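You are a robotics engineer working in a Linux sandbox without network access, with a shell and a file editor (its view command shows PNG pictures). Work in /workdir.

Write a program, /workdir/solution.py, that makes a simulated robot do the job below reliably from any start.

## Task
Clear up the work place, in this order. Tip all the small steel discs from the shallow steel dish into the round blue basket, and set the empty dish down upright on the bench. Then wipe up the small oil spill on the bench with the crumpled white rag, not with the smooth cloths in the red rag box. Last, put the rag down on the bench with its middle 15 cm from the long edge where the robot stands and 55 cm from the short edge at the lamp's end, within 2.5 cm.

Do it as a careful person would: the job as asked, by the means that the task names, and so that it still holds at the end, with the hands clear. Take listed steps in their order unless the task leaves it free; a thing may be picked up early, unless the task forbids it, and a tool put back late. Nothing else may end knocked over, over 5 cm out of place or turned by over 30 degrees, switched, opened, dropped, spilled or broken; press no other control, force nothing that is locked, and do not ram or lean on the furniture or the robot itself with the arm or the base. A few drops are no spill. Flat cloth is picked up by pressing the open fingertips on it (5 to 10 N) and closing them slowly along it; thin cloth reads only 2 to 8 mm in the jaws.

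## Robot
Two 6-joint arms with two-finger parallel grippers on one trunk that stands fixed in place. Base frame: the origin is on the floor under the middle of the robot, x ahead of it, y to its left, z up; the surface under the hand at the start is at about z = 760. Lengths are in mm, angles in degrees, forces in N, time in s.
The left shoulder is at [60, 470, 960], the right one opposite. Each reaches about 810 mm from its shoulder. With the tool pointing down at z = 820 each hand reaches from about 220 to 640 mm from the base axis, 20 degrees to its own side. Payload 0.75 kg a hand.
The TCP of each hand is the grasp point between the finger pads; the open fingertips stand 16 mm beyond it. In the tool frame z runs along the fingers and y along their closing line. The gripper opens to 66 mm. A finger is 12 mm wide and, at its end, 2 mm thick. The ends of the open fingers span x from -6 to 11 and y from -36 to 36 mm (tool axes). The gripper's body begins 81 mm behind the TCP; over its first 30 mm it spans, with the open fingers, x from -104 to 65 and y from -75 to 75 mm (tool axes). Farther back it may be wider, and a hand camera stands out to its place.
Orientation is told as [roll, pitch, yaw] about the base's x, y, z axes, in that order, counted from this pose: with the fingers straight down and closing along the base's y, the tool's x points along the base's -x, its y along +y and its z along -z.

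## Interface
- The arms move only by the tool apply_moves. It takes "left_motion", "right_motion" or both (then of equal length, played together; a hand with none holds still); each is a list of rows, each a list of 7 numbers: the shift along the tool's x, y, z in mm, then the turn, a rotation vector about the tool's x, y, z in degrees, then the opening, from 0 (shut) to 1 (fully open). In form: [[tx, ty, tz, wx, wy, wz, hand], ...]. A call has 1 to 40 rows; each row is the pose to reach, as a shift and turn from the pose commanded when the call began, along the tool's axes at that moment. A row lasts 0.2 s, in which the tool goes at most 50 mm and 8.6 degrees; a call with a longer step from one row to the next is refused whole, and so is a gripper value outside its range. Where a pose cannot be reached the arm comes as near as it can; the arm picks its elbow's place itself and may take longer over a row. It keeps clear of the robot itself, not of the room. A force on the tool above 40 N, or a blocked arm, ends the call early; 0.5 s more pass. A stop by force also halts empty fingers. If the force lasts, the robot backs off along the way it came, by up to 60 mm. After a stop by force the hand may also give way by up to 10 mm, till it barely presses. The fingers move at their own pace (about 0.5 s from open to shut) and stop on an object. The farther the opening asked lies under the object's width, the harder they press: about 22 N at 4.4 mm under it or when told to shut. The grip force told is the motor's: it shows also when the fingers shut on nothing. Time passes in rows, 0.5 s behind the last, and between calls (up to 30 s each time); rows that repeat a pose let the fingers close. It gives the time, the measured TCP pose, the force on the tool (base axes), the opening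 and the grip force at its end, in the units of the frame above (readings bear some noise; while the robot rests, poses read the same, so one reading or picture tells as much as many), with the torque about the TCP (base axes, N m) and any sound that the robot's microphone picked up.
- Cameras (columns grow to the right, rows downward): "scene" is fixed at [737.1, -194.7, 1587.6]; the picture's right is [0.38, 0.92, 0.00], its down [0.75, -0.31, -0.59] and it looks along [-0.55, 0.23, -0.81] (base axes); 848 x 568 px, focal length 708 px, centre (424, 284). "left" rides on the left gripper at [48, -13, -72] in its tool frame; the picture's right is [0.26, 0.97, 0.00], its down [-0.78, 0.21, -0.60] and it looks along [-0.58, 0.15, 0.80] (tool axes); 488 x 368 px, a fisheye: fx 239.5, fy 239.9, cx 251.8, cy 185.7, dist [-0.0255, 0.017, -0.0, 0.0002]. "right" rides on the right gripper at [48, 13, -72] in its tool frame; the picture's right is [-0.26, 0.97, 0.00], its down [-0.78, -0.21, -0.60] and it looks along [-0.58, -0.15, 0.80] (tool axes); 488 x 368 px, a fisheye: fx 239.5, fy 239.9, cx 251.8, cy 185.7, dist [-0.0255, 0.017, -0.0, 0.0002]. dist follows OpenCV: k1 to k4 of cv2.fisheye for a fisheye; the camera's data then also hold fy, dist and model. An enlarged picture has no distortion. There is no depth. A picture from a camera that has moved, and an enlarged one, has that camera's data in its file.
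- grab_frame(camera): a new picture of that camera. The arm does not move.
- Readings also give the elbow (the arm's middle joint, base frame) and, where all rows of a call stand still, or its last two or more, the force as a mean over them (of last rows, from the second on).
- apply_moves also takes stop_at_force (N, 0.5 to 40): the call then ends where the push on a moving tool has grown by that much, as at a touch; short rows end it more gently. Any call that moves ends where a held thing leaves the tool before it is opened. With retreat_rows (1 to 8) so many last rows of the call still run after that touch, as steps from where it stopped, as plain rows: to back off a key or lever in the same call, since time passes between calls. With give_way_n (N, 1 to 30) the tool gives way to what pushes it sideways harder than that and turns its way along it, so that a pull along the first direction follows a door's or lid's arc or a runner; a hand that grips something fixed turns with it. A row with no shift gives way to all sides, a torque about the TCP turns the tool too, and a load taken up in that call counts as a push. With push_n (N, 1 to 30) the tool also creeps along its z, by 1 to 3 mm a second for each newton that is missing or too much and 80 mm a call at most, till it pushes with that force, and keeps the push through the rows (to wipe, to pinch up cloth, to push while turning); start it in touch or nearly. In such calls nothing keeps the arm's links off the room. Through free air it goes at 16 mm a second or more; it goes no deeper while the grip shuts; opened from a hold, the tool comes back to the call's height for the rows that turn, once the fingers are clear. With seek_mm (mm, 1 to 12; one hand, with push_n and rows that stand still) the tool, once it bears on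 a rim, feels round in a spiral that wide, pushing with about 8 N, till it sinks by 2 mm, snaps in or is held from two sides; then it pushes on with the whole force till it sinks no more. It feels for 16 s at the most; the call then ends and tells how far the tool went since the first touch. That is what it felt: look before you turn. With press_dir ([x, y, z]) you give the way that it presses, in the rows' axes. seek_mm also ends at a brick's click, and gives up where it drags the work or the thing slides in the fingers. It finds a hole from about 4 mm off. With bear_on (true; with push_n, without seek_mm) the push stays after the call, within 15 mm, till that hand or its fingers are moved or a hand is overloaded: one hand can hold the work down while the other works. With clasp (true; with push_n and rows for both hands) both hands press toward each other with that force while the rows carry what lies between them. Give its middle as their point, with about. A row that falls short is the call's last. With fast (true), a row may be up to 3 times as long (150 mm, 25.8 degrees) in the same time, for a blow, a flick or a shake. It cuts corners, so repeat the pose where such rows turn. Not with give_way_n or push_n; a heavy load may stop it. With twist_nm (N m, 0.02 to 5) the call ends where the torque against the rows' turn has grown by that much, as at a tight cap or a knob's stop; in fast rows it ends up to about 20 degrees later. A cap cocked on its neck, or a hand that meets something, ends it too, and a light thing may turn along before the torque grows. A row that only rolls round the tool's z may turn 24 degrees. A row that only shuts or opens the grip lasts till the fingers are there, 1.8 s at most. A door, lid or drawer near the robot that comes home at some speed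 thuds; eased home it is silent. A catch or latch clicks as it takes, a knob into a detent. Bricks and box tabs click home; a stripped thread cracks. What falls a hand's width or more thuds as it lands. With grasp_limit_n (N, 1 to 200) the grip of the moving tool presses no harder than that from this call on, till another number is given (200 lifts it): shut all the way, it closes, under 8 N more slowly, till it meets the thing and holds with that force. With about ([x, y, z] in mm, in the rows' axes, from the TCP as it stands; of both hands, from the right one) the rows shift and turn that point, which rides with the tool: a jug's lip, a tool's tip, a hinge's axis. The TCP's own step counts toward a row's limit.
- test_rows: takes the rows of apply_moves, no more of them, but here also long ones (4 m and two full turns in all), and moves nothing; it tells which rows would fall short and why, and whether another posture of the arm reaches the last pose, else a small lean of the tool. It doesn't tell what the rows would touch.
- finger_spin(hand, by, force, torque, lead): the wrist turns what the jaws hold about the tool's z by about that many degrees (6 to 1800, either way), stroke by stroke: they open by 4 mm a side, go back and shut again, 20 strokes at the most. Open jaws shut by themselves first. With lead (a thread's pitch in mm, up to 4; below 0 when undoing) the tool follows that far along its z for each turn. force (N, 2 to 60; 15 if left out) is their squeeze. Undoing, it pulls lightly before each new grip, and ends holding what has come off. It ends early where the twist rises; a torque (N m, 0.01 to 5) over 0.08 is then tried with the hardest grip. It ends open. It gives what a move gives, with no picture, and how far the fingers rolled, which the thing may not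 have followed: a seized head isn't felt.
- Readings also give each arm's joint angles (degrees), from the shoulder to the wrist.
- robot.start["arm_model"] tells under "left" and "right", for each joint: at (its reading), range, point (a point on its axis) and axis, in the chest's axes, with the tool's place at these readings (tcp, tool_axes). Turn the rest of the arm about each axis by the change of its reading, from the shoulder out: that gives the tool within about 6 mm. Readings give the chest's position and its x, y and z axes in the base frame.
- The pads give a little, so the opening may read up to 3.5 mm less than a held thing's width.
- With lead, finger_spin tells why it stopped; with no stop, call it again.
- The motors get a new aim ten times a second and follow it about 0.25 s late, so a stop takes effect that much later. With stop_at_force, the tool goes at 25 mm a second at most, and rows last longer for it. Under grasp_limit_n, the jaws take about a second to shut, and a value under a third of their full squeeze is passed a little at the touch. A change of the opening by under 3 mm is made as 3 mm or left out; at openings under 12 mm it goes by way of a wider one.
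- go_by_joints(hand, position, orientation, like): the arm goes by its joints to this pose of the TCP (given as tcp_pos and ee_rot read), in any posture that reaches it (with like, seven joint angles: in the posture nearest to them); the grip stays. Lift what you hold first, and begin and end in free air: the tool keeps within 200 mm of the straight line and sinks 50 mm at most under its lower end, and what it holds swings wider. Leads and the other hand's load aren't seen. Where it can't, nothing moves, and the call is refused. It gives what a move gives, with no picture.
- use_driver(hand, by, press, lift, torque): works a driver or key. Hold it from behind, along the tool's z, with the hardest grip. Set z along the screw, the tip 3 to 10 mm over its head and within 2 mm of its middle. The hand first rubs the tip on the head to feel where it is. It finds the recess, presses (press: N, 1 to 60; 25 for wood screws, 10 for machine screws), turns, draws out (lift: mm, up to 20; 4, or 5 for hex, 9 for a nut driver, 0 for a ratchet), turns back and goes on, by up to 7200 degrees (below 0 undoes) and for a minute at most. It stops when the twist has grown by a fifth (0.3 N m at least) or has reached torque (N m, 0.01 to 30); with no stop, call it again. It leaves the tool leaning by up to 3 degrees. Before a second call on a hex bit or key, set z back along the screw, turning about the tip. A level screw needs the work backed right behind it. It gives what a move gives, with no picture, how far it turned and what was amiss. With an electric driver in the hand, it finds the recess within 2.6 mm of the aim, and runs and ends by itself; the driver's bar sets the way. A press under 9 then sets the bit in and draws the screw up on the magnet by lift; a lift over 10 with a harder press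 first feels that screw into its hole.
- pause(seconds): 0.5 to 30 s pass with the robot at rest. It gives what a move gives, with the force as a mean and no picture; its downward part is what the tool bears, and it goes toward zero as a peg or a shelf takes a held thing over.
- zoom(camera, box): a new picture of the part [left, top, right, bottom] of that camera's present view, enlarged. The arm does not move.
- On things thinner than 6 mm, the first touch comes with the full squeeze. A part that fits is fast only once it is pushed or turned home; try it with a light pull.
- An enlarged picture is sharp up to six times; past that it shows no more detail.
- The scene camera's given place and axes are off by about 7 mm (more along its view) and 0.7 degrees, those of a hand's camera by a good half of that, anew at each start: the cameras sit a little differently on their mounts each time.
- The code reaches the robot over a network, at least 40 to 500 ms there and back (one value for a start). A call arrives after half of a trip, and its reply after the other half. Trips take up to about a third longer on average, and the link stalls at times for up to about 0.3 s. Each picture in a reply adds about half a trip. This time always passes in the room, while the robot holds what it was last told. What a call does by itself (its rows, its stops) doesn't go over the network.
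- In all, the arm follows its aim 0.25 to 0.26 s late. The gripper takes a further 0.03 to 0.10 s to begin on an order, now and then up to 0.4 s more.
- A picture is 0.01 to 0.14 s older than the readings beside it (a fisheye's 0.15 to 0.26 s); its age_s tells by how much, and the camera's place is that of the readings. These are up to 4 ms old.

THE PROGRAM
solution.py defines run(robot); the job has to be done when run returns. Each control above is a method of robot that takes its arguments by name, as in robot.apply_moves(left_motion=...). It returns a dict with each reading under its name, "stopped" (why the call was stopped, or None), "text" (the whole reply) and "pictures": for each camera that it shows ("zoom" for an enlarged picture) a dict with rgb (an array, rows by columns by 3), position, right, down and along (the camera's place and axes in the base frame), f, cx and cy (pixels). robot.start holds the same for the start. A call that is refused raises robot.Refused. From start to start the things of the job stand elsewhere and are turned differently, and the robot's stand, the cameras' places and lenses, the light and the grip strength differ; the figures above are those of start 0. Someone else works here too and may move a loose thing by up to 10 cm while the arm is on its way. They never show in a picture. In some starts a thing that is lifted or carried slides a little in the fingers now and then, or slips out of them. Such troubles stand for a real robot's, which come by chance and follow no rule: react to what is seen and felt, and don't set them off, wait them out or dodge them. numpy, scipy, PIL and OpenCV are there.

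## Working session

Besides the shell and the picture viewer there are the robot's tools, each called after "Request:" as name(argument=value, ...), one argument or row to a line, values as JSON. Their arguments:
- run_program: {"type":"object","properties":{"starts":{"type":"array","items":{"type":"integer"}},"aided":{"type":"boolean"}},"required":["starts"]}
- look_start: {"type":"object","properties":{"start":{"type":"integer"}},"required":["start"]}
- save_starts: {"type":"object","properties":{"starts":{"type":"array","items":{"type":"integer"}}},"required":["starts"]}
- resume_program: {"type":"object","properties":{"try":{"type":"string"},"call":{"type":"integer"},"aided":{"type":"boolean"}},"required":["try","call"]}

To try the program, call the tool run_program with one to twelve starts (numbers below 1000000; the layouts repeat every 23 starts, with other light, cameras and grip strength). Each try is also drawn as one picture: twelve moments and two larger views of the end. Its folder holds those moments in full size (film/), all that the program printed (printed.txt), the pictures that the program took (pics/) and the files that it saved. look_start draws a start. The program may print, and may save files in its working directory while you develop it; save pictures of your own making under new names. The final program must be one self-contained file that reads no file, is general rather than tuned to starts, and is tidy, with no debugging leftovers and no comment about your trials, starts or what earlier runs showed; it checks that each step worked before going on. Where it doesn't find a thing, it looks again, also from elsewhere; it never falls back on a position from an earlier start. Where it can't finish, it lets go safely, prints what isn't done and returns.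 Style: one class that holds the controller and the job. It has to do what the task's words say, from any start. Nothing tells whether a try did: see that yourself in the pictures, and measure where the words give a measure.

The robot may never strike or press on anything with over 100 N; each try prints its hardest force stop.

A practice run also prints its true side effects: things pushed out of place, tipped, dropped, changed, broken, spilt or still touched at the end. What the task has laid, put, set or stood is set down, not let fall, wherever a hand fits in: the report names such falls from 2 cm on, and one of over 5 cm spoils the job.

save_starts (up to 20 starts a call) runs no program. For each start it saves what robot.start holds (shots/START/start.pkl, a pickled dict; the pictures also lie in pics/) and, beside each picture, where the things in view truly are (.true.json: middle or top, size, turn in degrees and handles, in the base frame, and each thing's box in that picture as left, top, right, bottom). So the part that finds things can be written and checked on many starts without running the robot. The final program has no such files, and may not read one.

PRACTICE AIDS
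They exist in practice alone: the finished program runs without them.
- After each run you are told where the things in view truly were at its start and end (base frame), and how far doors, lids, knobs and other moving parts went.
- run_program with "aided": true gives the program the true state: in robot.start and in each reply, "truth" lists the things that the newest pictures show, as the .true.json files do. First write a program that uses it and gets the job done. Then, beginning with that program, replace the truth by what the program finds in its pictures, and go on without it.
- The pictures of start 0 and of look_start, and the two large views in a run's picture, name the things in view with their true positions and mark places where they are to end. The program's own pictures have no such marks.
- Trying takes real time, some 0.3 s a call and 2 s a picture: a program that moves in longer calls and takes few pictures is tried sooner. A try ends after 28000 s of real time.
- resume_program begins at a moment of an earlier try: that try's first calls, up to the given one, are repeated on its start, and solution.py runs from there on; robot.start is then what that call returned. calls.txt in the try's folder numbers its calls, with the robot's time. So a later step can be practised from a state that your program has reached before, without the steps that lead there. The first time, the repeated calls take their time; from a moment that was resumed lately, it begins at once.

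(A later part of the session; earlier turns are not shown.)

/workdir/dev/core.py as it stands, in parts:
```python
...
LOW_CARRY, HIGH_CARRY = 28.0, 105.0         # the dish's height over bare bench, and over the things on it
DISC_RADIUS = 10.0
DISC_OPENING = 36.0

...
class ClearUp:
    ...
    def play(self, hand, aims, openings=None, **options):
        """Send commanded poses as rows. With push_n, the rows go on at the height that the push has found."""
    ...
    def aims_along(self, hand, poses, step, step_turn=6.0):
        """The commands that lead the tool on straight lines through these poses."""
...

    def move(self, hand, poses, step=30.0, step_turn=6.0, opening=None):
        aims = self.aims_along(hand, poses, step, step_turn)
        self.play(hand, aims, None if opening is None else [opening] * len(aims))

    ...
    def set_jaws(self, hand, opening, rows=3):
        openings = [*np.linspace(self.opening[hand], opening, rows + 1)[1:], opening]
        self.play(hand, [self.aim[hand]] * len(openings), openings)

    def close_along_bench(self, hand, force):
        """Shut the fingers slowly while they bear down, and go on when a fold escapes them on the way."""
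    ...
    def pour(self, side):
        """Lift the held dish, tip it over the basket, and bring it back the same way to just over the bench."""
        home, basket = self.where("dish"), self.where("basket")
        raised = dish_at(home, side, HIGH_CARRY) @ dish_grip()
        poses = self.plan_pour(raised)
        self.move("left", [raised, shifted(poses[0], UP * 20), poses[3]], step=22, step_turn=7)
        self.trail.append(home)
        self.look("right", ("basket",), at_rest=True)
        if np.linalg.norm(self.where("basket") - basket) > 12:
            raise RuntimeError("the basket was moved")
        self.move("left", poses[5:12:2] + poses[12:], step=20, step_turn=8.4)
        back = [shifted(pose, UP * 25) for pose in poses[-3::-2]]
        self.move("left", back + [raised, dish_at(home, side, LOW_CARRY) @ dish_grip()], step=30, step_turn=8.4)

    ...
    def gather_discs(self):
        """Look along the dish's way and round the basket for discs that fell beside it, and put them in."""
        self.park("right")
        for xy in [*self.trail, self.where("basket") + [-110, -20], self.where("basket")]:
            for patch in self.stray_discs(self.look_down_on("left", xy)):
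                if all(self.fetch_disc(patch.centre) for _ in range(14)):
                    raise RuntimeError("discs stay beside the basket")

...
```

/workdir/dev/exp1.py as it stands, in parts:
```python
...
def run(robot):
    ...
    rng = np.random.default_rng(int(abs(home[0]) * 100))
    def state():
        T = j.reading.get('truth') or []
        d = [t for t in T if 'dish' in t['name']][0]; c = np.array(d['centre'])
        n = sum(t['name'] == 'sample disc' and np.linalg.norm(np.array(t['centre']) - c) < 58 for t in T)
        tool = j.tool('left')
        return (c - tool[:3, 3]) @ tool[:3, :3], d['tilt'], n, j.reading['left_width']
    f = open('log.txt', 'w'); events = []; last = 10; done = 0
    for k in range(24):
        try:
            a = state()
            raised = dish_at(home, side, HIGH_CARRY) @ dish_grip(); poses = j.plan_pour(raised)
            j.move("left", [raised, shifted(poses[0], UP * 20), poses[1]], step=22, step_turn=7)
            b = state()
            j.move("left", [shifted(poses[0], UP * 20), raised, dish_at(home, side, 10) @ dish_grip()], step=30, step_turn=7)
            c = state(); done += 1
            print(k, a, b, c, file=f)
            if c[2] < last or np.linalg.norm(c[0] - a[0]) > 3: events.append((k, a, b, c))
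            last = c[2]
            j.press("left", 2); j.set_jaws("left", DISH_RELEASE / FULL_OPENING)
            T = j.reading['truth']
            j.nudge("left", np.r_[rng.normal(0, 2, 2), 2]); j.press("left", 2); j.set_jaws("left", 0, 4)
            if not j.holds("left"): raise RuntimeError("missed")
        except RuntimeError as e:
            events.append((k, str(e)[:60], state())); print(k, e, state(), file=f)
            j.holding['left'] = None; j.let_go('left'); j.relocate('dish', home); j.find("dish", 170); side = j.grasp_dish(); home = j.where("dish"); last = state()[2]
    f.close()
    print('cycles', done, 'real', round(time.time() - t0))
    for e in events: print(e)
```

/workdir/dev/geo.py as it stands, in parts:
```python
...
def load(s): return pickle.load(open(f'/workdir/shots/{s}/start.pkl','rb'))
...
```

Request:
run_program(
  starts=[2314,2316,28,7,20,30,95,111],
  aided=true,
)

```text
start 2314: the program ran to its end; ended at 368 s after 199 calls; force stops 0; side effects: sample dish is still touched; picture: runs/030_start2314/film.png
truly, at the start (base frame, mm): steel sample dish middle [338.0, 279.0, 772.0], turned -119.0 degrees; blue basket middle [445.0, 90.0, 793.0], turned -90.0 degrees; sample disc middle [332.0, 268.0, 765.0], turned -22.0 degrees; sample disc middle [350.0, 279.0, 765.0], turned -22.0 degrees; sample disc middle [332.0, 289.0, 765.0], turned -57.0 degrees; sample disc middle [322.0, 250.0, 765.0], turned -85.0 degrees; sample disc middle [351.0, 249.0, 765.0], turned -112.0 degrees; sample disc middle [369.0, 270.0, 765.0], turned -73.0 degrees; sample disc middle [365.0, 298.0, 765.0], turned -70.0 degrees; sample disc middle [340.0, 311.0, 765.0], turned -113.0 degrees; sample disc middle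 [314.0, 301.0, 765.0], turned -113.0 degrees; sample disc middle [306.0, 273.0, 765.0], turned 1.0 degrees; green bench top top [635.0, -600.0, 760.0], turned -90.0 degrees; white rag middle [313.0, -147.0, 768.0], its own corners [[227.0, -169.0, 760.0], [348.0, -232.0, 760.0], [387.0, -119.0, 764.0], [282.0, -55.0, 760.0]], 76% lying open; dimmer dial middle [557.0, 186.0, 797.0], turned to 0.0 degrees (shut 0.0, open 270.0); lamp dimmer middle [582.0, 294.0, 794.0], turned -5.0 degrees
truly, at the end (base frame, mm): steel sample dish middle [366.0, 297.0, 774.0], turned -129.0 degrees; blue basket middle [445.0, 90.0, 793.0], turned -89.0 degrees; sample disc middle [355.0, 284.0, 767.0], turned -105.0 degrees; sample disc middle [441.0, 70.0, 765.0], turned 79.0 degrees; sample disc middle [347.0, 142.0, 761.0], turned 49.0 degrees; sample disc middle [278.0, 241.0, 761.0], turned -170.0 degrees; sample disc middle [313.0, 213.0, 761.0], turned 57.0 degrees; sample disc middle [395.0, 231.0, 761.0], turned -89.0 degrees; sample disc middle [393.0, 137.0, 761.0], turned -19.0 degrees; sample disc middle [369.0, 113.0, 761.0], turned 32.0 degrees; sample disc middle [338.0, 155.0, 762.0], turned 164.0 degrees; sample disc middle [332.0, 30.0, 761.0], turned 34.0 degrees; green bench top top [635.0, -600.0, 760.0], turned -90.0 degrees; white rag middle [313.0, -147.0, 768.0], its own corners [[227.0, -169.0, 760.0], [348.0, -232.0, 760.0], [387.0, -119.0, 764.0], [282.0, -55.0, 760.0]], 76% lying open; lamp dimmer middle [582.0, 294.0, 794.0], turned -5.0 degrees; steel disc middle [316.0, -327.0, 764.0], turned -14.0 degrees
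truly, parts that move: dimmer dial turns from 0 (shut) to 270 (open) degrees: 0 at the start, 0 to 0 on the way, 0 at the end
2 7 stopped in row 3 (left hand): the held thing left the tool; the comman
real 843

start 2316: the program ran to its end; ended at 379 s after 200 calls; force stops 0; side effects: sample dish is still touched; picture: runs/030_start2316/film.png
truly, at the start (base frame, mm): steel sample dish middle [271.0, 137.0, 772.0], turned 175.0 degrees; blue basket middle [445.0, 40.0, 793.0], turned -90.0 degrees; sample disc middle [259.0, 138.0, 765.0], turned -88.0 degrees; sample disc middle [276.0, 126.0, 765.0], turned -88.0 degrees; sample disc middle [278.0, 147.0, 765.0], turned -123.0 degrees; sample disc middle [238.0, 140.0, 765.0], turned -150.0 degrees; sample disc middle [249.0, 113.0, 765.0], turned -178.0 degrees; sample disc middle [276.0, 105.0, 765.0], turned -139.0 degrees; sample disc middle [299.0, 120.0, 765.0], turned -136.0 degrees; sample disc middle [301.0, 149.0, 765.0], turned -179.0 degrees; sample disc middle [281.0, 168.0, 765.0], turned -179.0 degrees; sample disc middle [253.0, 164.0, 765.0], turned -65.0 degrees; green bench top top [635.0, -650.0, 760.0], turned -90.0 degrees; white rag middle [313.0, -197.0, 768.0], its own corners [[227.0, -219.0, 760.0], [348.0, -282.0, 760.0], [387.0, -169.0, 764.0], [282.0, -105.0, 760.0]], 76% lying open; dimmer dial middle [557.0, 136.0, 797.0], turned to 0.0 degrees (shut 0.0, open 270.0); lamp dimmer middle [582.0, 244.0, 794.0], turned -5.0 degrees
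truly, at the end (base frame, mm): steel sample dish middle [298.0, 202.0, 774.0], turned 176.0 degrees; blue basket middle [445.0, 40.0, 793.0], turned -90.0 degrees; sample disc middle [307.0, 220.0, 768.0], turned 28.0 degrees; sample disc middle [302.0, 198.0, 769.0], turned -50.0 degrees; sample disc middle [284.0, 210.0, 767.0], turned 179.0 degrees; sample disc middle [287.0, 213.0, 768.0], turned 164.0 degrees; sample disc middle [304.0, 194.0, 767.0], turned -145.0 degrees; sample disc middle [317.0, 196.0, 770.0], turned -168.0 degrees; sample disc middle [331.0, 206.0, 766.0], turned 155.0 degrees; sample disc middle [304.0, 235.0, 765.0], turned -179.0 degrees; sample disc middle [281.0, 231.0, 766.0], turned -40.0 degrees; white rag middle [313.0, -197.0, 768.0], its own corners [[227.0, -219.0, 760.0], [348.0, -282.0, 760.0], [387.0, -169.0, 764.0], [282.0, -105.0, 760.0]], 76% lying open; lamp dimmer middle [582.0, 244.0, 794.0], turned -5.0 degrees; dimmer dial middle [557.0, 136.0, 797.0], turned to 0.0 degrees (shut 0.0, open 270.0); steel disc middle [316.0, -377.0, 764.0], turned -14.0 degrees; steel disc middle [320.0, -369.0, 761.0], turned -67.0 degrees
truly, parts that move: dimmer dial turns from 0 (shut) to 270 (open) degrees: 0 at the start, 0 to 0 on the way, 0 at the end
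5 7 stopped in row 1 (left hand): the held thing left the tool; the comman
real 1016

start 28: the program ran to its end; ended at 297 s after 208 calls; force stops 0; side effects: sample dish is still touched; picture: runs/030_start28/film.png
truly, at the start (base frame, mm): steel sample dish middle [319.0, 213.0, 772.0], turned 59.0 degrees; blue basket middle [445.0, 40.0, 793.0], turned -90.0 degrees; sample disc middle [325.0, 223.0, 765.0], turned 155.0 degrees; sample disc middle [307.0, 213.0, 765.0], turned 156.0 degrees; sample disc middle [325.0, 202.0, 765.0], turned 121.0 degrees; sample disc middle [336.0, 241.0, 765.0], turned 93.0 degrees; sample disc middle [308.0, 244.0, 765.0], turned 65.0 degrees; sample disc middle [288.0, 223.0, 765.0], turned 105.0 degrees; sample disc middle [292.0, 195.0, 765.0], turned 108.0 degrees; sample disc middle [316.0, 181.0, 765.0], turned 64.0 degrees; sample disc middle [342.0, 190.0, 765.0], turned 65.0 degrees; sample disc middle [351.0, 217.0, 765.0], turned 179.0 degrees; white rag middle [313.0, -197.0, 768.0], its own corners [[227.0, -219.0, 760.0], [348.0, -282.0, 760.0], [387.0, -169.0, 764.0], [282.0, -105.0, 760.0]], 76% lying open; dimmer dial middle [557.0, 136.0, 797.0], turned to 0.0 degrees (shut 0.0, open 270.0); lamp dimmer middle [582.0, 244.0, 794.0], turned -5.0 degrees; passed disc middle [450.0, -310.0, 770.0], turned -61.0 degrees
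truly, at the end (base frame, mm): steel sample dish middle [291.0, 258.0, 774.0], turned 38.0 degrees; blue basket middle [445.0, 40.0, 793.0], turned -90.0 degrees; sample disc middle [298.0, 264.0, 767.0], turned 101.0 degrees; sample disc middle [279.0, 255.0, 767.0], turned 138.0 degrees; sample disc middle [294.0, 242.0, 768.0], turned 63.0 degrees; sample disc middle [316.0, 254.0, 767.0], turned 62.0 degrees; sample disc middle [282.0, 277.0, 766.0], turned 54.0 degrees; sample disc middle [261.0, 275.0, 767.0], turned 106.0 degrees; sample disc middle [259.0, 256.0, 768.0], turned 97.0 degrees; sample disc middle [262.0, 243.0, 769.0], turned 102.0 degrees; sample disc middle [278.0, 230.0, 768.0], turned 7.0 degrees; sample disc middle [312.0, 234.0, 768.0], turned 103.0 degrees; white rag middle [313.0, -197.0, 768.0], its own corners [[227.0, -219.0, 760.0], [348.0, -282.0, 760.0], [387.0, -169.0, 764.0], [282.0, -105.0, 760.0]], 76% lying open; lamp dimmer middle [582.0, 244.0, 794.0], turned -5.0 degrees; steel disc middle [316.0, -377.0, 764.0], turned -14.0 degrees; steel disc middle [320.0, -369.0, 761.0], turned -67.0 degrees
truly, parts that move: dimmer dial turns from 0 (shut) to 270 (open) degrees: 0 at the start, 0 to 0 on the way, 0 at the end
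1 14 stopped in row 3 (left hand): the held thing left the tool; the comman
2 7 stopped in row 3 (left hand): the held thing left the tool; the comman
8 7 stopped in row 3 (left hand): the held thing left the tool; the comman
9 200 stopped in row 5 (left hand): the held thing left the tool; the comman
real 721

start 7: the program ran to its end; ended at 375 s after 197 calls; force stops 0; side effects: sample dish is still touched; picture: runs/030_start7/film.png
truly, at the start (base frame, mm): steel sample dish middle [265.0, 200.0, 772.0], turned 116.0 degrees; blue basket middle [445.0, 40.0, 793.0], turned -90.0 degrees; sample disc middle [260.0, 211.0, 765.0], turned -147.0 degrees; sample disc middle [258.0, 190.0, 765.0], turned -147.0 degrees; sample disc middle [277.0, 199.0, 765.0], turned 178.0 degrees; sample disc middle [250.0, 229.0, 765.0], turned 151.0 degrees; sample disc middle [233.0, 207.0, 765.0], turned 123.0 degrees; sample disc middle [240.0, 179.0, 765.0], turned 162.0 degrees; sample disc middle [265.0, 167.0, 765.0], turned 165.0 degrees; sample disc middle [291.0, 180.0, 765.0], turned 122.0 degrees; sample disc middle [297.0, 208.0, 765.0], turned 122.0 degrees; sample disc middle [279.0, 230.0, 765.0], turned -124.0 degrees; white rag middle [313.0, -197.0, 768.0], its own corners [[227.0, -219.0, 760.0], [349.0, -282.0, 760.0], [387.0, -168.0, 764.0], [282.0, -105.0, 760.0]], 76% lying open; dimmer dial middle [557.0, 136.0, 797.0], turned to 0.0 degrees (shut 0.0, open 270.0); small red box middle [594.0, -72.0, 798.0], turned -98.0 degrees; passed disc middle [451.0, -310.0, 770.0], turned -61.0 degrees
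truly, at the end (base frame, mm): steel sample dish middle [292.0, 196.0, 774.0], turned 110.0 degrees; blue basket middle [445.0, 40.0, 793.0], turned -90.0 degrees; sample disc middle [296.0, 212.0, 767.0], turned -159.0 degrees; sample disc middle [286.0, 194.0, 768.0], turned -178.0 degrees; sample disc middle [306.0, 195.0, 767.0], turned -177.0 degrees; sample disc middle [287.0, 230.0, 767.0], turned 168.0 degrees; sample disc middle [270.0, 219.0, 768.0], turned 89.0 degrees; sample disc middle [282.0, 219.0, 769.0], turned 100.0 degrees; sample disc middle [305.0, 175.0, 768.0], turned 164.0 degrees; sample disc middle [324.0, 184.0, 767.0], turned 125.0 degrees; sample disc middle [325.0, 203.0, 766.0], turned 108.0 degrees; sample disc middle [310.0, 225.0, 766.0], turned -132.0 degrees; white rag middle [313.0, -197.0, 768.0], its own corners [[227.0, -219.0, 760.0], [349.0, -282.0, 760.0], [387.0, -168.0, 764.0], [282.0, -105.0, 760.0]], 76% lying open; lamp dimmer middle [582.0, 244.0, 794.0], turned -4.0 degrees; dimmer dial middle [557.0, 136.0, 797.0], turned to 0.0 degrees (shut 0.0, open 270.0); steel disc middle [317.0, -377.0, 764.0], turned -14.0 degrees
truly, parts that move: dimmer dial turns from 0 (shut) to 270 (open) degrees: 0 at the start, 0 to 0 on the way, 0 at the end
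real 963

start 20: the program ran to its end; ended at 331 s after 194 calls; force stops 0; side effects: sample dish is still touched; picture: runs/030_start20/film.png
truly, at the start (base frame, mm): steel sample dish middle [249.0, 193.0, 772.0], turned 162.0 degrees; blue basket middle [445.0, 90.0, 793.0], turned -90.0 degrees; sample disc middle [237.0, 197.0, 765.0], turned -101.0 degrees; sample disc middle [252.0, 181.0, 765.0], turned -101.0 degrees; sample disc middle [258.0, 201.0, 765.0], turned -136.0 degrees; sample disc middle [218.0, 203.0, 765.0], turned -164.0 degrees; sample disc middle [222.0, 175.0, 765.0], turned 168.0 degrees; sample disc middle [246.0, 160.0, 765.0], turned -152.0 degrees; sample disc middle [273.0, 170.0, 765.0], turned -149.0 degrees; sample disc middle [281.0, 197.0, 765.0], turned 167.0 degrees; sample disc middle [266.0, 221.0, 765.0], turned 168.0 degrees; sample disc middle [238.0, 223.0, 765.0], turned -78.0 degrees; green bench top top [635.0, -600.0, 760.0], turned -90.0 degrees; white rag middle [313.0, -147.0, 768.0], its own corners [[227.0, -169.0, 760.0], [348.0, -232.0, 760.0], [387.0, -119.0, 764.0], [282.0, -55.0, 760.0]], 76% lying open; dimmer dial middle [557.0, 186.0, 797.0], turned to 0.0 degrees (shut 0.0, open 270.0); lamp dimmer middle [582.0, 294.0, 794.0], turned -5.0 degrees
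truly, at the end (base frame, mm): steel sample dish middle [232.0, 186.0, 774.0], turned 145.0 degrees; blue basket middle [445.0, 90.0, 793.0], turned -90.0 degrees; sample disc middle [203.0, 205.0, 767.0], turned -126.0 degrees; sample disc middle [220.0, 192.0, 767.0], turned -83.0 degrees; sample disc middle [239.0, 198.0, 766.0], turned -150.0 degrees; sample disc middle [203.0, 198.0, 769.0], turned 62.0 degrees; sample disc middle [201.0, 184.0, 768.0], turned 164.0 degrees; sample disc middle [206.0, 178.0, 769.0], turned -160.0 degrees; sample disc middle [211.0, 164.0, 768.0], turned 123.0 degrees; sample disc middle [230.0, 174.0, 767.0], turned 124.0 degrees; sample disc middle [239.0, 218.0, 765.0], turned -179.0 degrees; sample disc middle [219.0, 217.0, 766.0], turned -96.0 degrees; white rag middle [313.0, -147.0, 768.0], its own corners [[227.0, -169.0, 760.0], [348.0, -232.0, 760.0], [387.0, -119.0, 764.0], [282.0, -55.0, 760.0]], 76% lying open; dimmer dial middle [557.0, 186.0, 797.0], turned to 0.0 degrees (shut 0.0, open 270.0); steel disc middle [316.0, -327.0, 764.0], turned -14.0 degrees; steel disc middle [313.0, -340.0, 763.0], turned -11.0 degrees
truly, parts that move: dimmer dial turns from 0 (shut) to 270 (open) degrees: 0 at the start, 0 to 0 on the way, 0 at the end
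1 14 stopped in row 3 (left hand): the held thing left the tool; the comman
real 981

start 30: the program ran to its end; ended at 353 s after 198 calls; force stops 0; side effects: sample disc on the floor; sample dish is still touched; picture: runs/030_start30/film.png
truly, at the start (base frame, mm): steel sample dish middle [265.0, 200.0, 772.0], turned 116.0 degrees; blue basket middle [445.0, 40.0, 793.0], turned -90.0 degrees; sample disc middle [260.0, 211.0, 765.0], turned -147.0 degrees; sample disc middle [258.0, 190.0, 765.0], turned -147.0 degrees; sample disc middle [277.0, 199.0, 765.0], turned 178.0 degrees; sample disc middle [251.0, 229.0, 765.0], turned 151.0 degrees; sample disc middle [233.0, 207.0, 765.0], turned 123.0 degrees; sample disc middle [240.0, 179.0, 765.0], turned 162.0 degrees; sample disc middle [265.0, 167.0, 765.0], turned 165.0 degrees; sample disc middle [291.0, 180.0, 765.0], turned 122.0 degrees; sample disc middle [297.0, 208.0, 765.0], turned 122.0 degrees; sample disc middle [279.0, 229.0, 765.0], turned -124.0 degrees; white rag middle [313.0, -197.0, 768.0], its own corners [[227.0, -219.0, 760.0], [348.0, -282.0, 760.0], [387.0, -169.0, 764.0], [282.0, -105.0, 760.0]], 76% lying open; lamp dimmer middle [582.0, 244.0, 794.0], turned -5.0 degrees; dimmer dial middle [557.0, 136.0, 797.0], turned to 0.0 degrees (shut 0.0, open 270.0); small red box middle [594.0, -72.0, 798.0], turned -98.0 degrees
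truly, at the end (base frame, mm): steel sample dish middle [275.0, 242.0, 773.0], turned 99.0 degrees; blue basket middle [445.0, 40.0, 793.0], turned -90.0 degrees; sample disc middle [243.0, 239.0, 767.0], turned 81.0 degrees; sample disc middle [253.0, 223.0, 769.0], turned 101.0 degrees; sample disc middle [272.0, 216.0, 769.0], turned 37.0 degrees; sample disc middle [289.0, 225.0, 767.0], turned 56.0 degrees; sample disc middle [254.0, 221.0, 767.0], turned -81.0 degrees; sample disc middle [253.0, 138.0, 761.0], turned -177.0 degrees; sample disc middle [272.0, 214.0, 767.0], turned 42.0 degrees; sample disc middle [270.0, 235.0, 767.0], turned -147.0 degrees; white rag middle [313.0, -197.0, 768.0], its own corners [[227.0, -219.0, 760.0], [348.0, -282.0, 760.0], [387.0, -169.0, 764.0], [282.0, -105.0, 760.0]], 76% lying open; lamp dimmer middle [582.0, 244.0, 794.0], turned -5.0 degrees; steel disc middle [316.0, -377.0, 764.0], turned -14.0 degrees; steel disc middle [336.0, -377.0, 764.0], turned 27.0 degrees; steel disc middle [320.0, -369.0, 761.0], turned -67.0 degrees; steel disc middle [313.0, -390.0, 763.0], turned -11.0 degrees
truly, parts that move: dimmer dial turns from 0 (shut) to 270 (open) degrees: 0 at the start, 0 to 0 on the way, 0 at the end
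3 200 stopped in row 3 (left hand): the held thing left the tool; the comman
7 14 stopped in row 3 (left hand): the held thing left the tool; the comman
10 14 stopped in row 3 (left hand): the held thing left the tool; the comman
real 817

start 95: the program ran to its end; ended at 291 s after 196 calls; force stops 0; side effects: sample dish is still touched; picture: runs/030_start95/film.png
truly, at the start (base frame, mm): steel sample dish middle [261.0, 132.0, 772.0], turned 130.0 degrees; blue basket middle [445.0, 40.0, 793.0], turned -90.0 degrees; sample disc middle [253.0, 141.0, 765.0], turned -133.0 degrees; sample disc middle [257.0, 120.0, 765.0], turned -133.0 degrees; sample disc middle [273.0, 134.0, 765.0], turned -168.0 degrees; sample disc middle [240.0, 157.0, 765.0], turned 165.0 degrees; sample disc middle [228.0, 131.0, 765.0], turned 137.0 degrees; sample disc middle [241.0, 106.0, 765.0], turned 177.0 degrees; sample disc middle [269.0, 100.0, 765.0], turned 180.0 degrees; sample disc middle [291.0, 119.0, 765.0], turned 136.0 degrees; sample disc middle [290.0, 147.0, 765.0], turned 136.0 degrees; sample disc middle [267.0, 164.0, 765.0], turned -110.0 degrees; white rag middle [313.0, -197.0, 768.0], its own corners [[227.0, -219.0, 760.0], [349.0, -282.0, 760.0], [387.0, -168.0, 764.0], [282.0, -105.0, 760.0]], 76% lying open; dimmer dial middle [557.0, 136.0, 797.0], turned to 0.0 degrees (shut 0.0, open 270.0); lamp dimmer middle [582.0, 244.0, 794.0], turned -4.0 degrees; passed disc middle [451.0, -310.0, 770.0], turned -61.0 degrees
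truly, at the end (base frame, mm): steel sample dish middle [259.0, 168.0, 773.0], turned 108.0 degrees; blue basket middle [445.0, 40.0, 793.0], turned -90.0 degrees; sample disc middle [248.0, 176.0, 768.0], turned 47.0 degrees; sample disc middle [260.0, 160.0, 767.0], turned -152.0 degrees; sample disc middle [281.0, 155.0, 768.0], turned -57.0 degrees; sample disc middle [242.0, 191.0, 766.0], turned -133.0 degrees; sample disc middle [236.0, 161.0, 769.0], turned 110.0 degrees; sample disc middle [241.0, 150.0, 767.0], turned 70.0 degrees; sample disc middle [267.0, 140.0, 767.0], turned 79.0 degrees; sample disc middle [258.0, 151.0, 769.0], turned 15.0 degrees; sample disc middle [284.0, 151.0, 767.0], turned 83.0 degrees; sample disc middle [265.0, 180.0, 766.0], turned -131.0 degrees; white rag middle [313.0, -197.0, 768.0], its own corners [[227.0, -219.0, 760.0], [349.0, -282.0, 760.0], [387.0, -168.0, 764.0], [282.0, -105.0, 760.0]], 76% lying open; dimmer dial middle [557.0, 136.0, 797.0], turned to 0.0 degrees (shut 0.0, open 270.0); steel disc middle [317.0, -377.0, 764.0], turned -14.0 degrees; lamp dimmer middle [582.0, 244.0, 794.0], turned -4.0 degrees
truly, parts that move: dimmer dial turns from 0 (shut) to 270 (open) degrees: 0 at the start, 0 to 0 on the way, 0 at the end
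2 7 stopped in row 3 (left hand): the held thing left the tool; the comman
5 7 stopped in row 3 (left hand): the held thing left the tool; the comman
9 200 stopped in row 3 (left hand): the held thing left the tool; the comman
real 715

start 111: the program ran to its end; ended at 336 s after 199 calls; force stops 0; side effects: sample dish is still touched; picture: runs/030_start111/film.png
truly, at the start (base frame, mm): steel sample dish middle [297.0, 133.0, 772.0], turned -2.0 degrees; blue basket middle [495.0, 90.0, 793.0], turned -90.0 degrees; sample disc middle [309.0, 133.0, 765.0], turned 95.0 degrees; sample disc middle [291.0, 144.0, 765.0], turned 95.0 degrees; sample disc middle [291.0, 123.0, 765.0], turned 60.0 degrees; sample disc middle [330.0, 132.0, 765.0], turned 32.0 degrees; sample disc middle [318.0, 158.0, 765.0], turned 5.0 degrees; sample disc middle [291.0, 165.0, 765.0], turned 44.0 degrees; sample disc middle [268.0, 148.0, 765.0], turned 47.0 degrees; sample disc middle [267.0, 120.0, 765.0], turned 4.0 degrees; sample disc middle [289.0, 101.0, 765.0], turned 4.0 degrees; sample disc middle [316.0, 107.0, 765.0], turned 118.0 degrees; green bench top top [685.0, -600.0, 760.0], turned -90.0 degrees; white rag middle [363.0, -147.0, 768.0], its own corners [[277.0, -169.0, 760.0], [399.0, -232.0, 760.0], [437.0, -118.0, 764.0], [332.0, -55.0, 760.0]], 76% lying open; steel disc middle [370.0, -319.0, 761.0], turned -67.0 degrees; steel disc middle [367.0, -327.0, 764.0], turned -14.0 degrees
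truly, at the end (base frame, mm): steel sample dish middle [314.0, 133.0, 774.0], turned -13.0 degrees; blue basket middle [495.0, 90.0, 793.0], turned -90.0 degrees; sample disc middle [323.0, 136.0, 767.0], turned 80.0 degrees; sample disc middle [304.0, 143.0, 767.0], turned 86.0 degrees; sample disc middle [301.0, 123.0, 768.0], turned 54.0 degrees; sample disc middle [336.0, 120.0, 769.0], turned 4.0 degrees; sample disc middle [340.0, 152.0, 767.0], turned -7.0 degrees; sample disc middle [313.0, 164.0, 766.0], turned 35.0 degrees; sample disc middle [293.0, 159.0, 766.0], turned 24.0 degrees; sample disc middle [284.0, 136.0, 767.0], turned -6.0 degrees; sample disc middle [299.0, 103.0, 769.0], turned -15.0 degrees; sample disc middle [321.0, 105.0, 769.0], turned 84.0 degrees; green bench top top [685.0, -600.0, 760.0], turned -90.0 degrees; white rag middle [363.0, -147.0, 768.0], its own corners [[277.0, -169.0, 760.0], [399.0, -232.0, 760.0], [437.0, -118.0, 764.0], [332.0, -55.0, 760.0]], 76% lying open; dimmer dial middle [607.0, 186.0, 797.0], turned to 0.0 degrees (shut 0.0, open 270.0); steel disc middle [345.0, -351.0, 763.0], turned -57.0 degrees
truly, parts that move: dimmer dial turns from 0 (shut) to 270 (open) degrees: 0 at the start, 0 to 0 on the way, 0 at the end
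11 7 stopped in row 3 (left hand): the held thing left the tool; the comman
real 885
```

```bash
cd /workdir/dev; cat > an2.py <<'E'
import pickle,glob,sys,numpy as np
from collections import defaultdict
np.set_printoptions(precision=1,suppress=True,linewidth=200)
S=defaultdict(list); Q=defaultdict(list); air=defaultdict(float)
for d in sorted(glob.glob(f'/workdir/runs/{sys.argv[1]}_start*')):
    L=pickle.load(open(d+'/log.pkl','rb'))
    def loc(s):
        a=np.radians(s['yaw']); R=np.array([[np.cos(a),np.sin(a)],[-np.sin(a),np.cos(a)]])
        return (s['discs'][:,:2]-s['c'][:2])@R.T
    def inside(s): return (np.linalg.norm(s['discs'][:,:2]-s['c'][:2],axis=1)<50)&(np.abs(s['discs'][:,2]-s['c'][2])<16)&(s['discs'][:,2]>763)
    for a,b in zip(L,L[1:]):
        if b['tag']=='grip': continue
        dz=b['rel'][2]-a['rel'][2]; air[b['limit']]+=b['t']-a['t']
        ok=len(a['discs'])==len(b['discs'])
        mv=np.linalg.norm(loc(a)-loc(b),axis=1)[inside(a)] if ok else np.array([np.nan])
        out=inside(a).sum()-inside(b).sum()
        if not len(mv): continue
        if b['tag'].startswith('lost'): print('LOST',d[-8:],b['k'],b['limit'],'after',a['tag'],'rel z before',a['rel'][2].round(),'out',out,'tilt',b['tilt'],'shift',(b['c']-a['c']).round()); continue
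        if dz>2.5: S[b['limit']].append((round(float(np.mean(mv)),1),int(out),round(dz),round(a['rel'][2]),a['w'],b['w'],b['tag'],b['tilt']-a['tilt']))
        else:
            Q[b['limit']].append(np.mean(mv))
            if out or np.mean(mv)>4: print('noslide',d[-8:],b['k'],b['limit'],b['tag'],out,np.mean(mv).round(1),dz.round(1))
for k in S:
    print('limit',k,'air',round(air[k]),'slides',len(S[k]),'quiet',np.nanmean(Q[k]).round(2),len(Q[k]))
    for s in sorted(S[k],reverse=True): print('   ',*s,end=';')
    print()
E
python3 an2.py 030
```

```text
LOST start111 11 7 after grip rel z before 33.0 out 0 tilt 0 shift [-3.  8. -2.]
LOST _start20 1 14 after grip rel z before 28.0 out 0 tilt 0 shift [-20. -10.  -2.]
noslide _start20 2 7 carry -1 1.1 -6.6
noslide _start20 3 200 carry -2 3.4 -13.3
noslide _start20 10 14 carry 0 4.3 -8.1
LOST tart2314 2 7 after lift rel z before 58.0 out -1 tilt 0 shift [  3.  12. -26.]
noslide tart2314 3 200 carry 2 38.4 -5.4
noslide tart2314 9 200 carry 7 210.9 -10.6
noslide tart2316 3 200 carry -2 15.2 -12.3
LOST tart2316 5 7 after carry rel z before 47.0 out 0 tilt 0 shift [  5.  11. -42.]
LOST _start28 1 14 after grip rel z before 39.0 out 0 tilt 0 shift [-6.  5. -1.]
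LOST _start28 2 7 after grip rel z before 31.0 out 0 tilt 0 shift [-2.  7. -2.]
LOST _start28 8 7 after lift rel z before 62.0 out -3 tilt 0 shift [  6.  10. -20.]
LOST _start28 9 200 after carry rel z before 46.0 out 0 tilt 1 shift [  1. -52. -46.]
noslide _start30 0 200 carry 2 39.5 -5.8
LOST _start30 3 200 after grip rel z before 40.0 out 0 tilt 0 shift [ 6. 13. -2.]
LOST _start30 7 14 after grip rel z before 33.0 out 0 tilt 0 shift [ 2. 15. -2.]
LOST _start30 10 14 after grip rel z before 34.0 out 0 tilt 0 shift [ 2.  4. -2.]
LOST _start95 2 7 after grip rel z before 37.0 out 0 tilt 0 shift [-4.  7. -1.]
LOST _start95 5 7 after grip rel z before 34.0 out 0 tilt 0 shift [-2.  7. -2.]
LOST _start95 9 200 after grip rel z before 36.0 out 0 tilt 0 shift [ 0. 14. -2.]
limit 200 air 375 slides 18 quiet 2.27 194
    16.5 8 10 29 2.0 2.2 lift 2;    8.7 2 25 33 1.9 8.6 lift 26;    6.7 0 14 30 1.9 3.8 lift 4;    5.3 0 16 31 1.9 1.9 lift -1;    4.5 2 28 33 1.9 3.0 lift 18;    2.7 0 17 30 2.9 8.4 lift 17;    2.3 1 17 32 1.9 7.2 lift 17;    1.8 -8 3 39 2.2 2.0 carry -2;    1.2 0 6 37 1.9 1.9 carry -1;    1.0 0 5 29 2.0 1.9 carry -1;    0.9 0 8 38 1.9 1.9 carry 0;    0.9 0 4 29 2.0 2.0 carry 0;    0.8 0 4 30 1.9 1.9 carry 0;    0.8 0 3 32 2.0 2.0 carry 0;    0.7 0 5 33 2.2 1.9 lift 3;    0.6 0 5 31 2.0 2.0 carry 0;    0.2 0 3 28 1.9 1.9 carry 0;    0.0 0 5 37 2.4 1.9 carry 1;
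limit 14 air 395 slides 10 quiet 0.68 212
    1.3 0 11 38 2.3 4.8 lift 9;    1.2 0 6 35 2.2 2.2 carry 1;    1.1 0 8 31 2.4 4.6 lift 6;    1.1 0 3 32 2.2 2.2 carry 0;    1.0 0 5 42 2.3 2.3 lift 3;    0.8 0 5 33 2.3 2.3 carry 1;    0.7 0 6 33 2.3 2.3 carry 0;    0.7 0 6 28 2.2 2.2 carry 0;    0.6 0 3 32 2.7 2.4 carry 1;    0.5 0 5 41 2.2 2.2 carry -1;
limit 7 air 382 slides 14 quiet 0.68 194
    18.9 3 35 28 2.6 3.5 lift 25;    10.8 1 27 31 2.4 2.6 lift 16;    8.2 1 12 31 2.5 6.8 lift 13;    6.7 0 6 28 2.8 2.4 lift 5;    5.2 0 12 31 2.6 5.9 lift 10;    2.0 0 9 42 2.5 2.9 carry 8;    1.9 0 4 37 2.8 3.0 down -7;    1.5 0 3 44 2.7 2.9 carry 3;    1.2 0 11 31 2.5 6.2 lift 11;    0.9 0 5 37 2.7 2.7 carry 1;    0.7 0 6 28 2.6 2.6 carry 0;    0.6 0 3 33 2.7 2.7 carry 0;    0.5 0 5 32 2.8 2.8 carry 0;    0.2 0 4 32 2.6 2.6 down 0;
```

```bash
cd /workdir/dev; cp core.py core_023.py; python3 - <<'E'
s=open('core.py').read()
def rep(a,b):
    global s
    assert s.count(a)==1,(a,s.count(a)); s=s.replace(a,b)
rep('''DISC_RADIUS = 10.0
''','''GENTLE_GRIP, FULL_GRIP = 12.0, 200.0        # newtons; a hard grip jerks the dish and flips discs out of it
DISC_RADIUS = 10.0
''')
rep('''    def move(self, hand, poses, step=30.0, step_turn=6.0, opening=None):
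        aims = self.aims_along(hand, poses, step, step_turn)
        self.play(hand, aims, None if opening is None else [opening] * len(aims))''','''    def move(self, hand, poses, step=30.0, step_turn=6.0, opening=None, **options):
        aims = self.aims_along(hand, poses, step, step_turn)
        self.play(hand, aims, None if opening is None else [opening] * len(aims), **options)''')
rep('''        self.play(hand, [self.aim[hand]] * len(openings), openings)

    def close''','''        self.play(hand, [self.aim[hand]] * len(openings), openings, grasp_limit_n=FULL_GRIP)

    def close''')
rep('''poses[3]], step=22, step_turn=7)''','''poses[3]], step=22, step_turn=7, grasp_limit_n=GENTLE_GRIP)''')
open('core.py','w').write(s)
e=open('exp1.py').read()
e=e.replace("range(24)","range(14)").replace("poses[1]], step=22, step_turn=7)","poses[1]], step=22, step_turn=7, grasp_limit_n=GENTLE_GRIP)")
e=e.replace("if c[2] < last or np.linalg.norm(c[0] - a[0]) > 3: events.append((k, a, b, c))","if c[2] < last or abs(c[1] - a[1]) > 4: events.append((k, a, b, c))")
e=e.replace("    for e in events: print(e)","    for e in events: print(str(e).replace('array', '').replace('np.int64', ''))")
e=e.replace("< 58 for t in T)","< 58 and t['centre'][2] > 763 for t in T)")
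open('exp1.py','w').write(e)
E
awk 'length>120' core.py; cat core.py exp1.py > ../solution.py
```

```text
        self.move("left", [raised, shifted(poses[0], UP * 20), poses[3]], step=22, step_turn=7, grasp_limit_n=GENTLE_GRIP)
```

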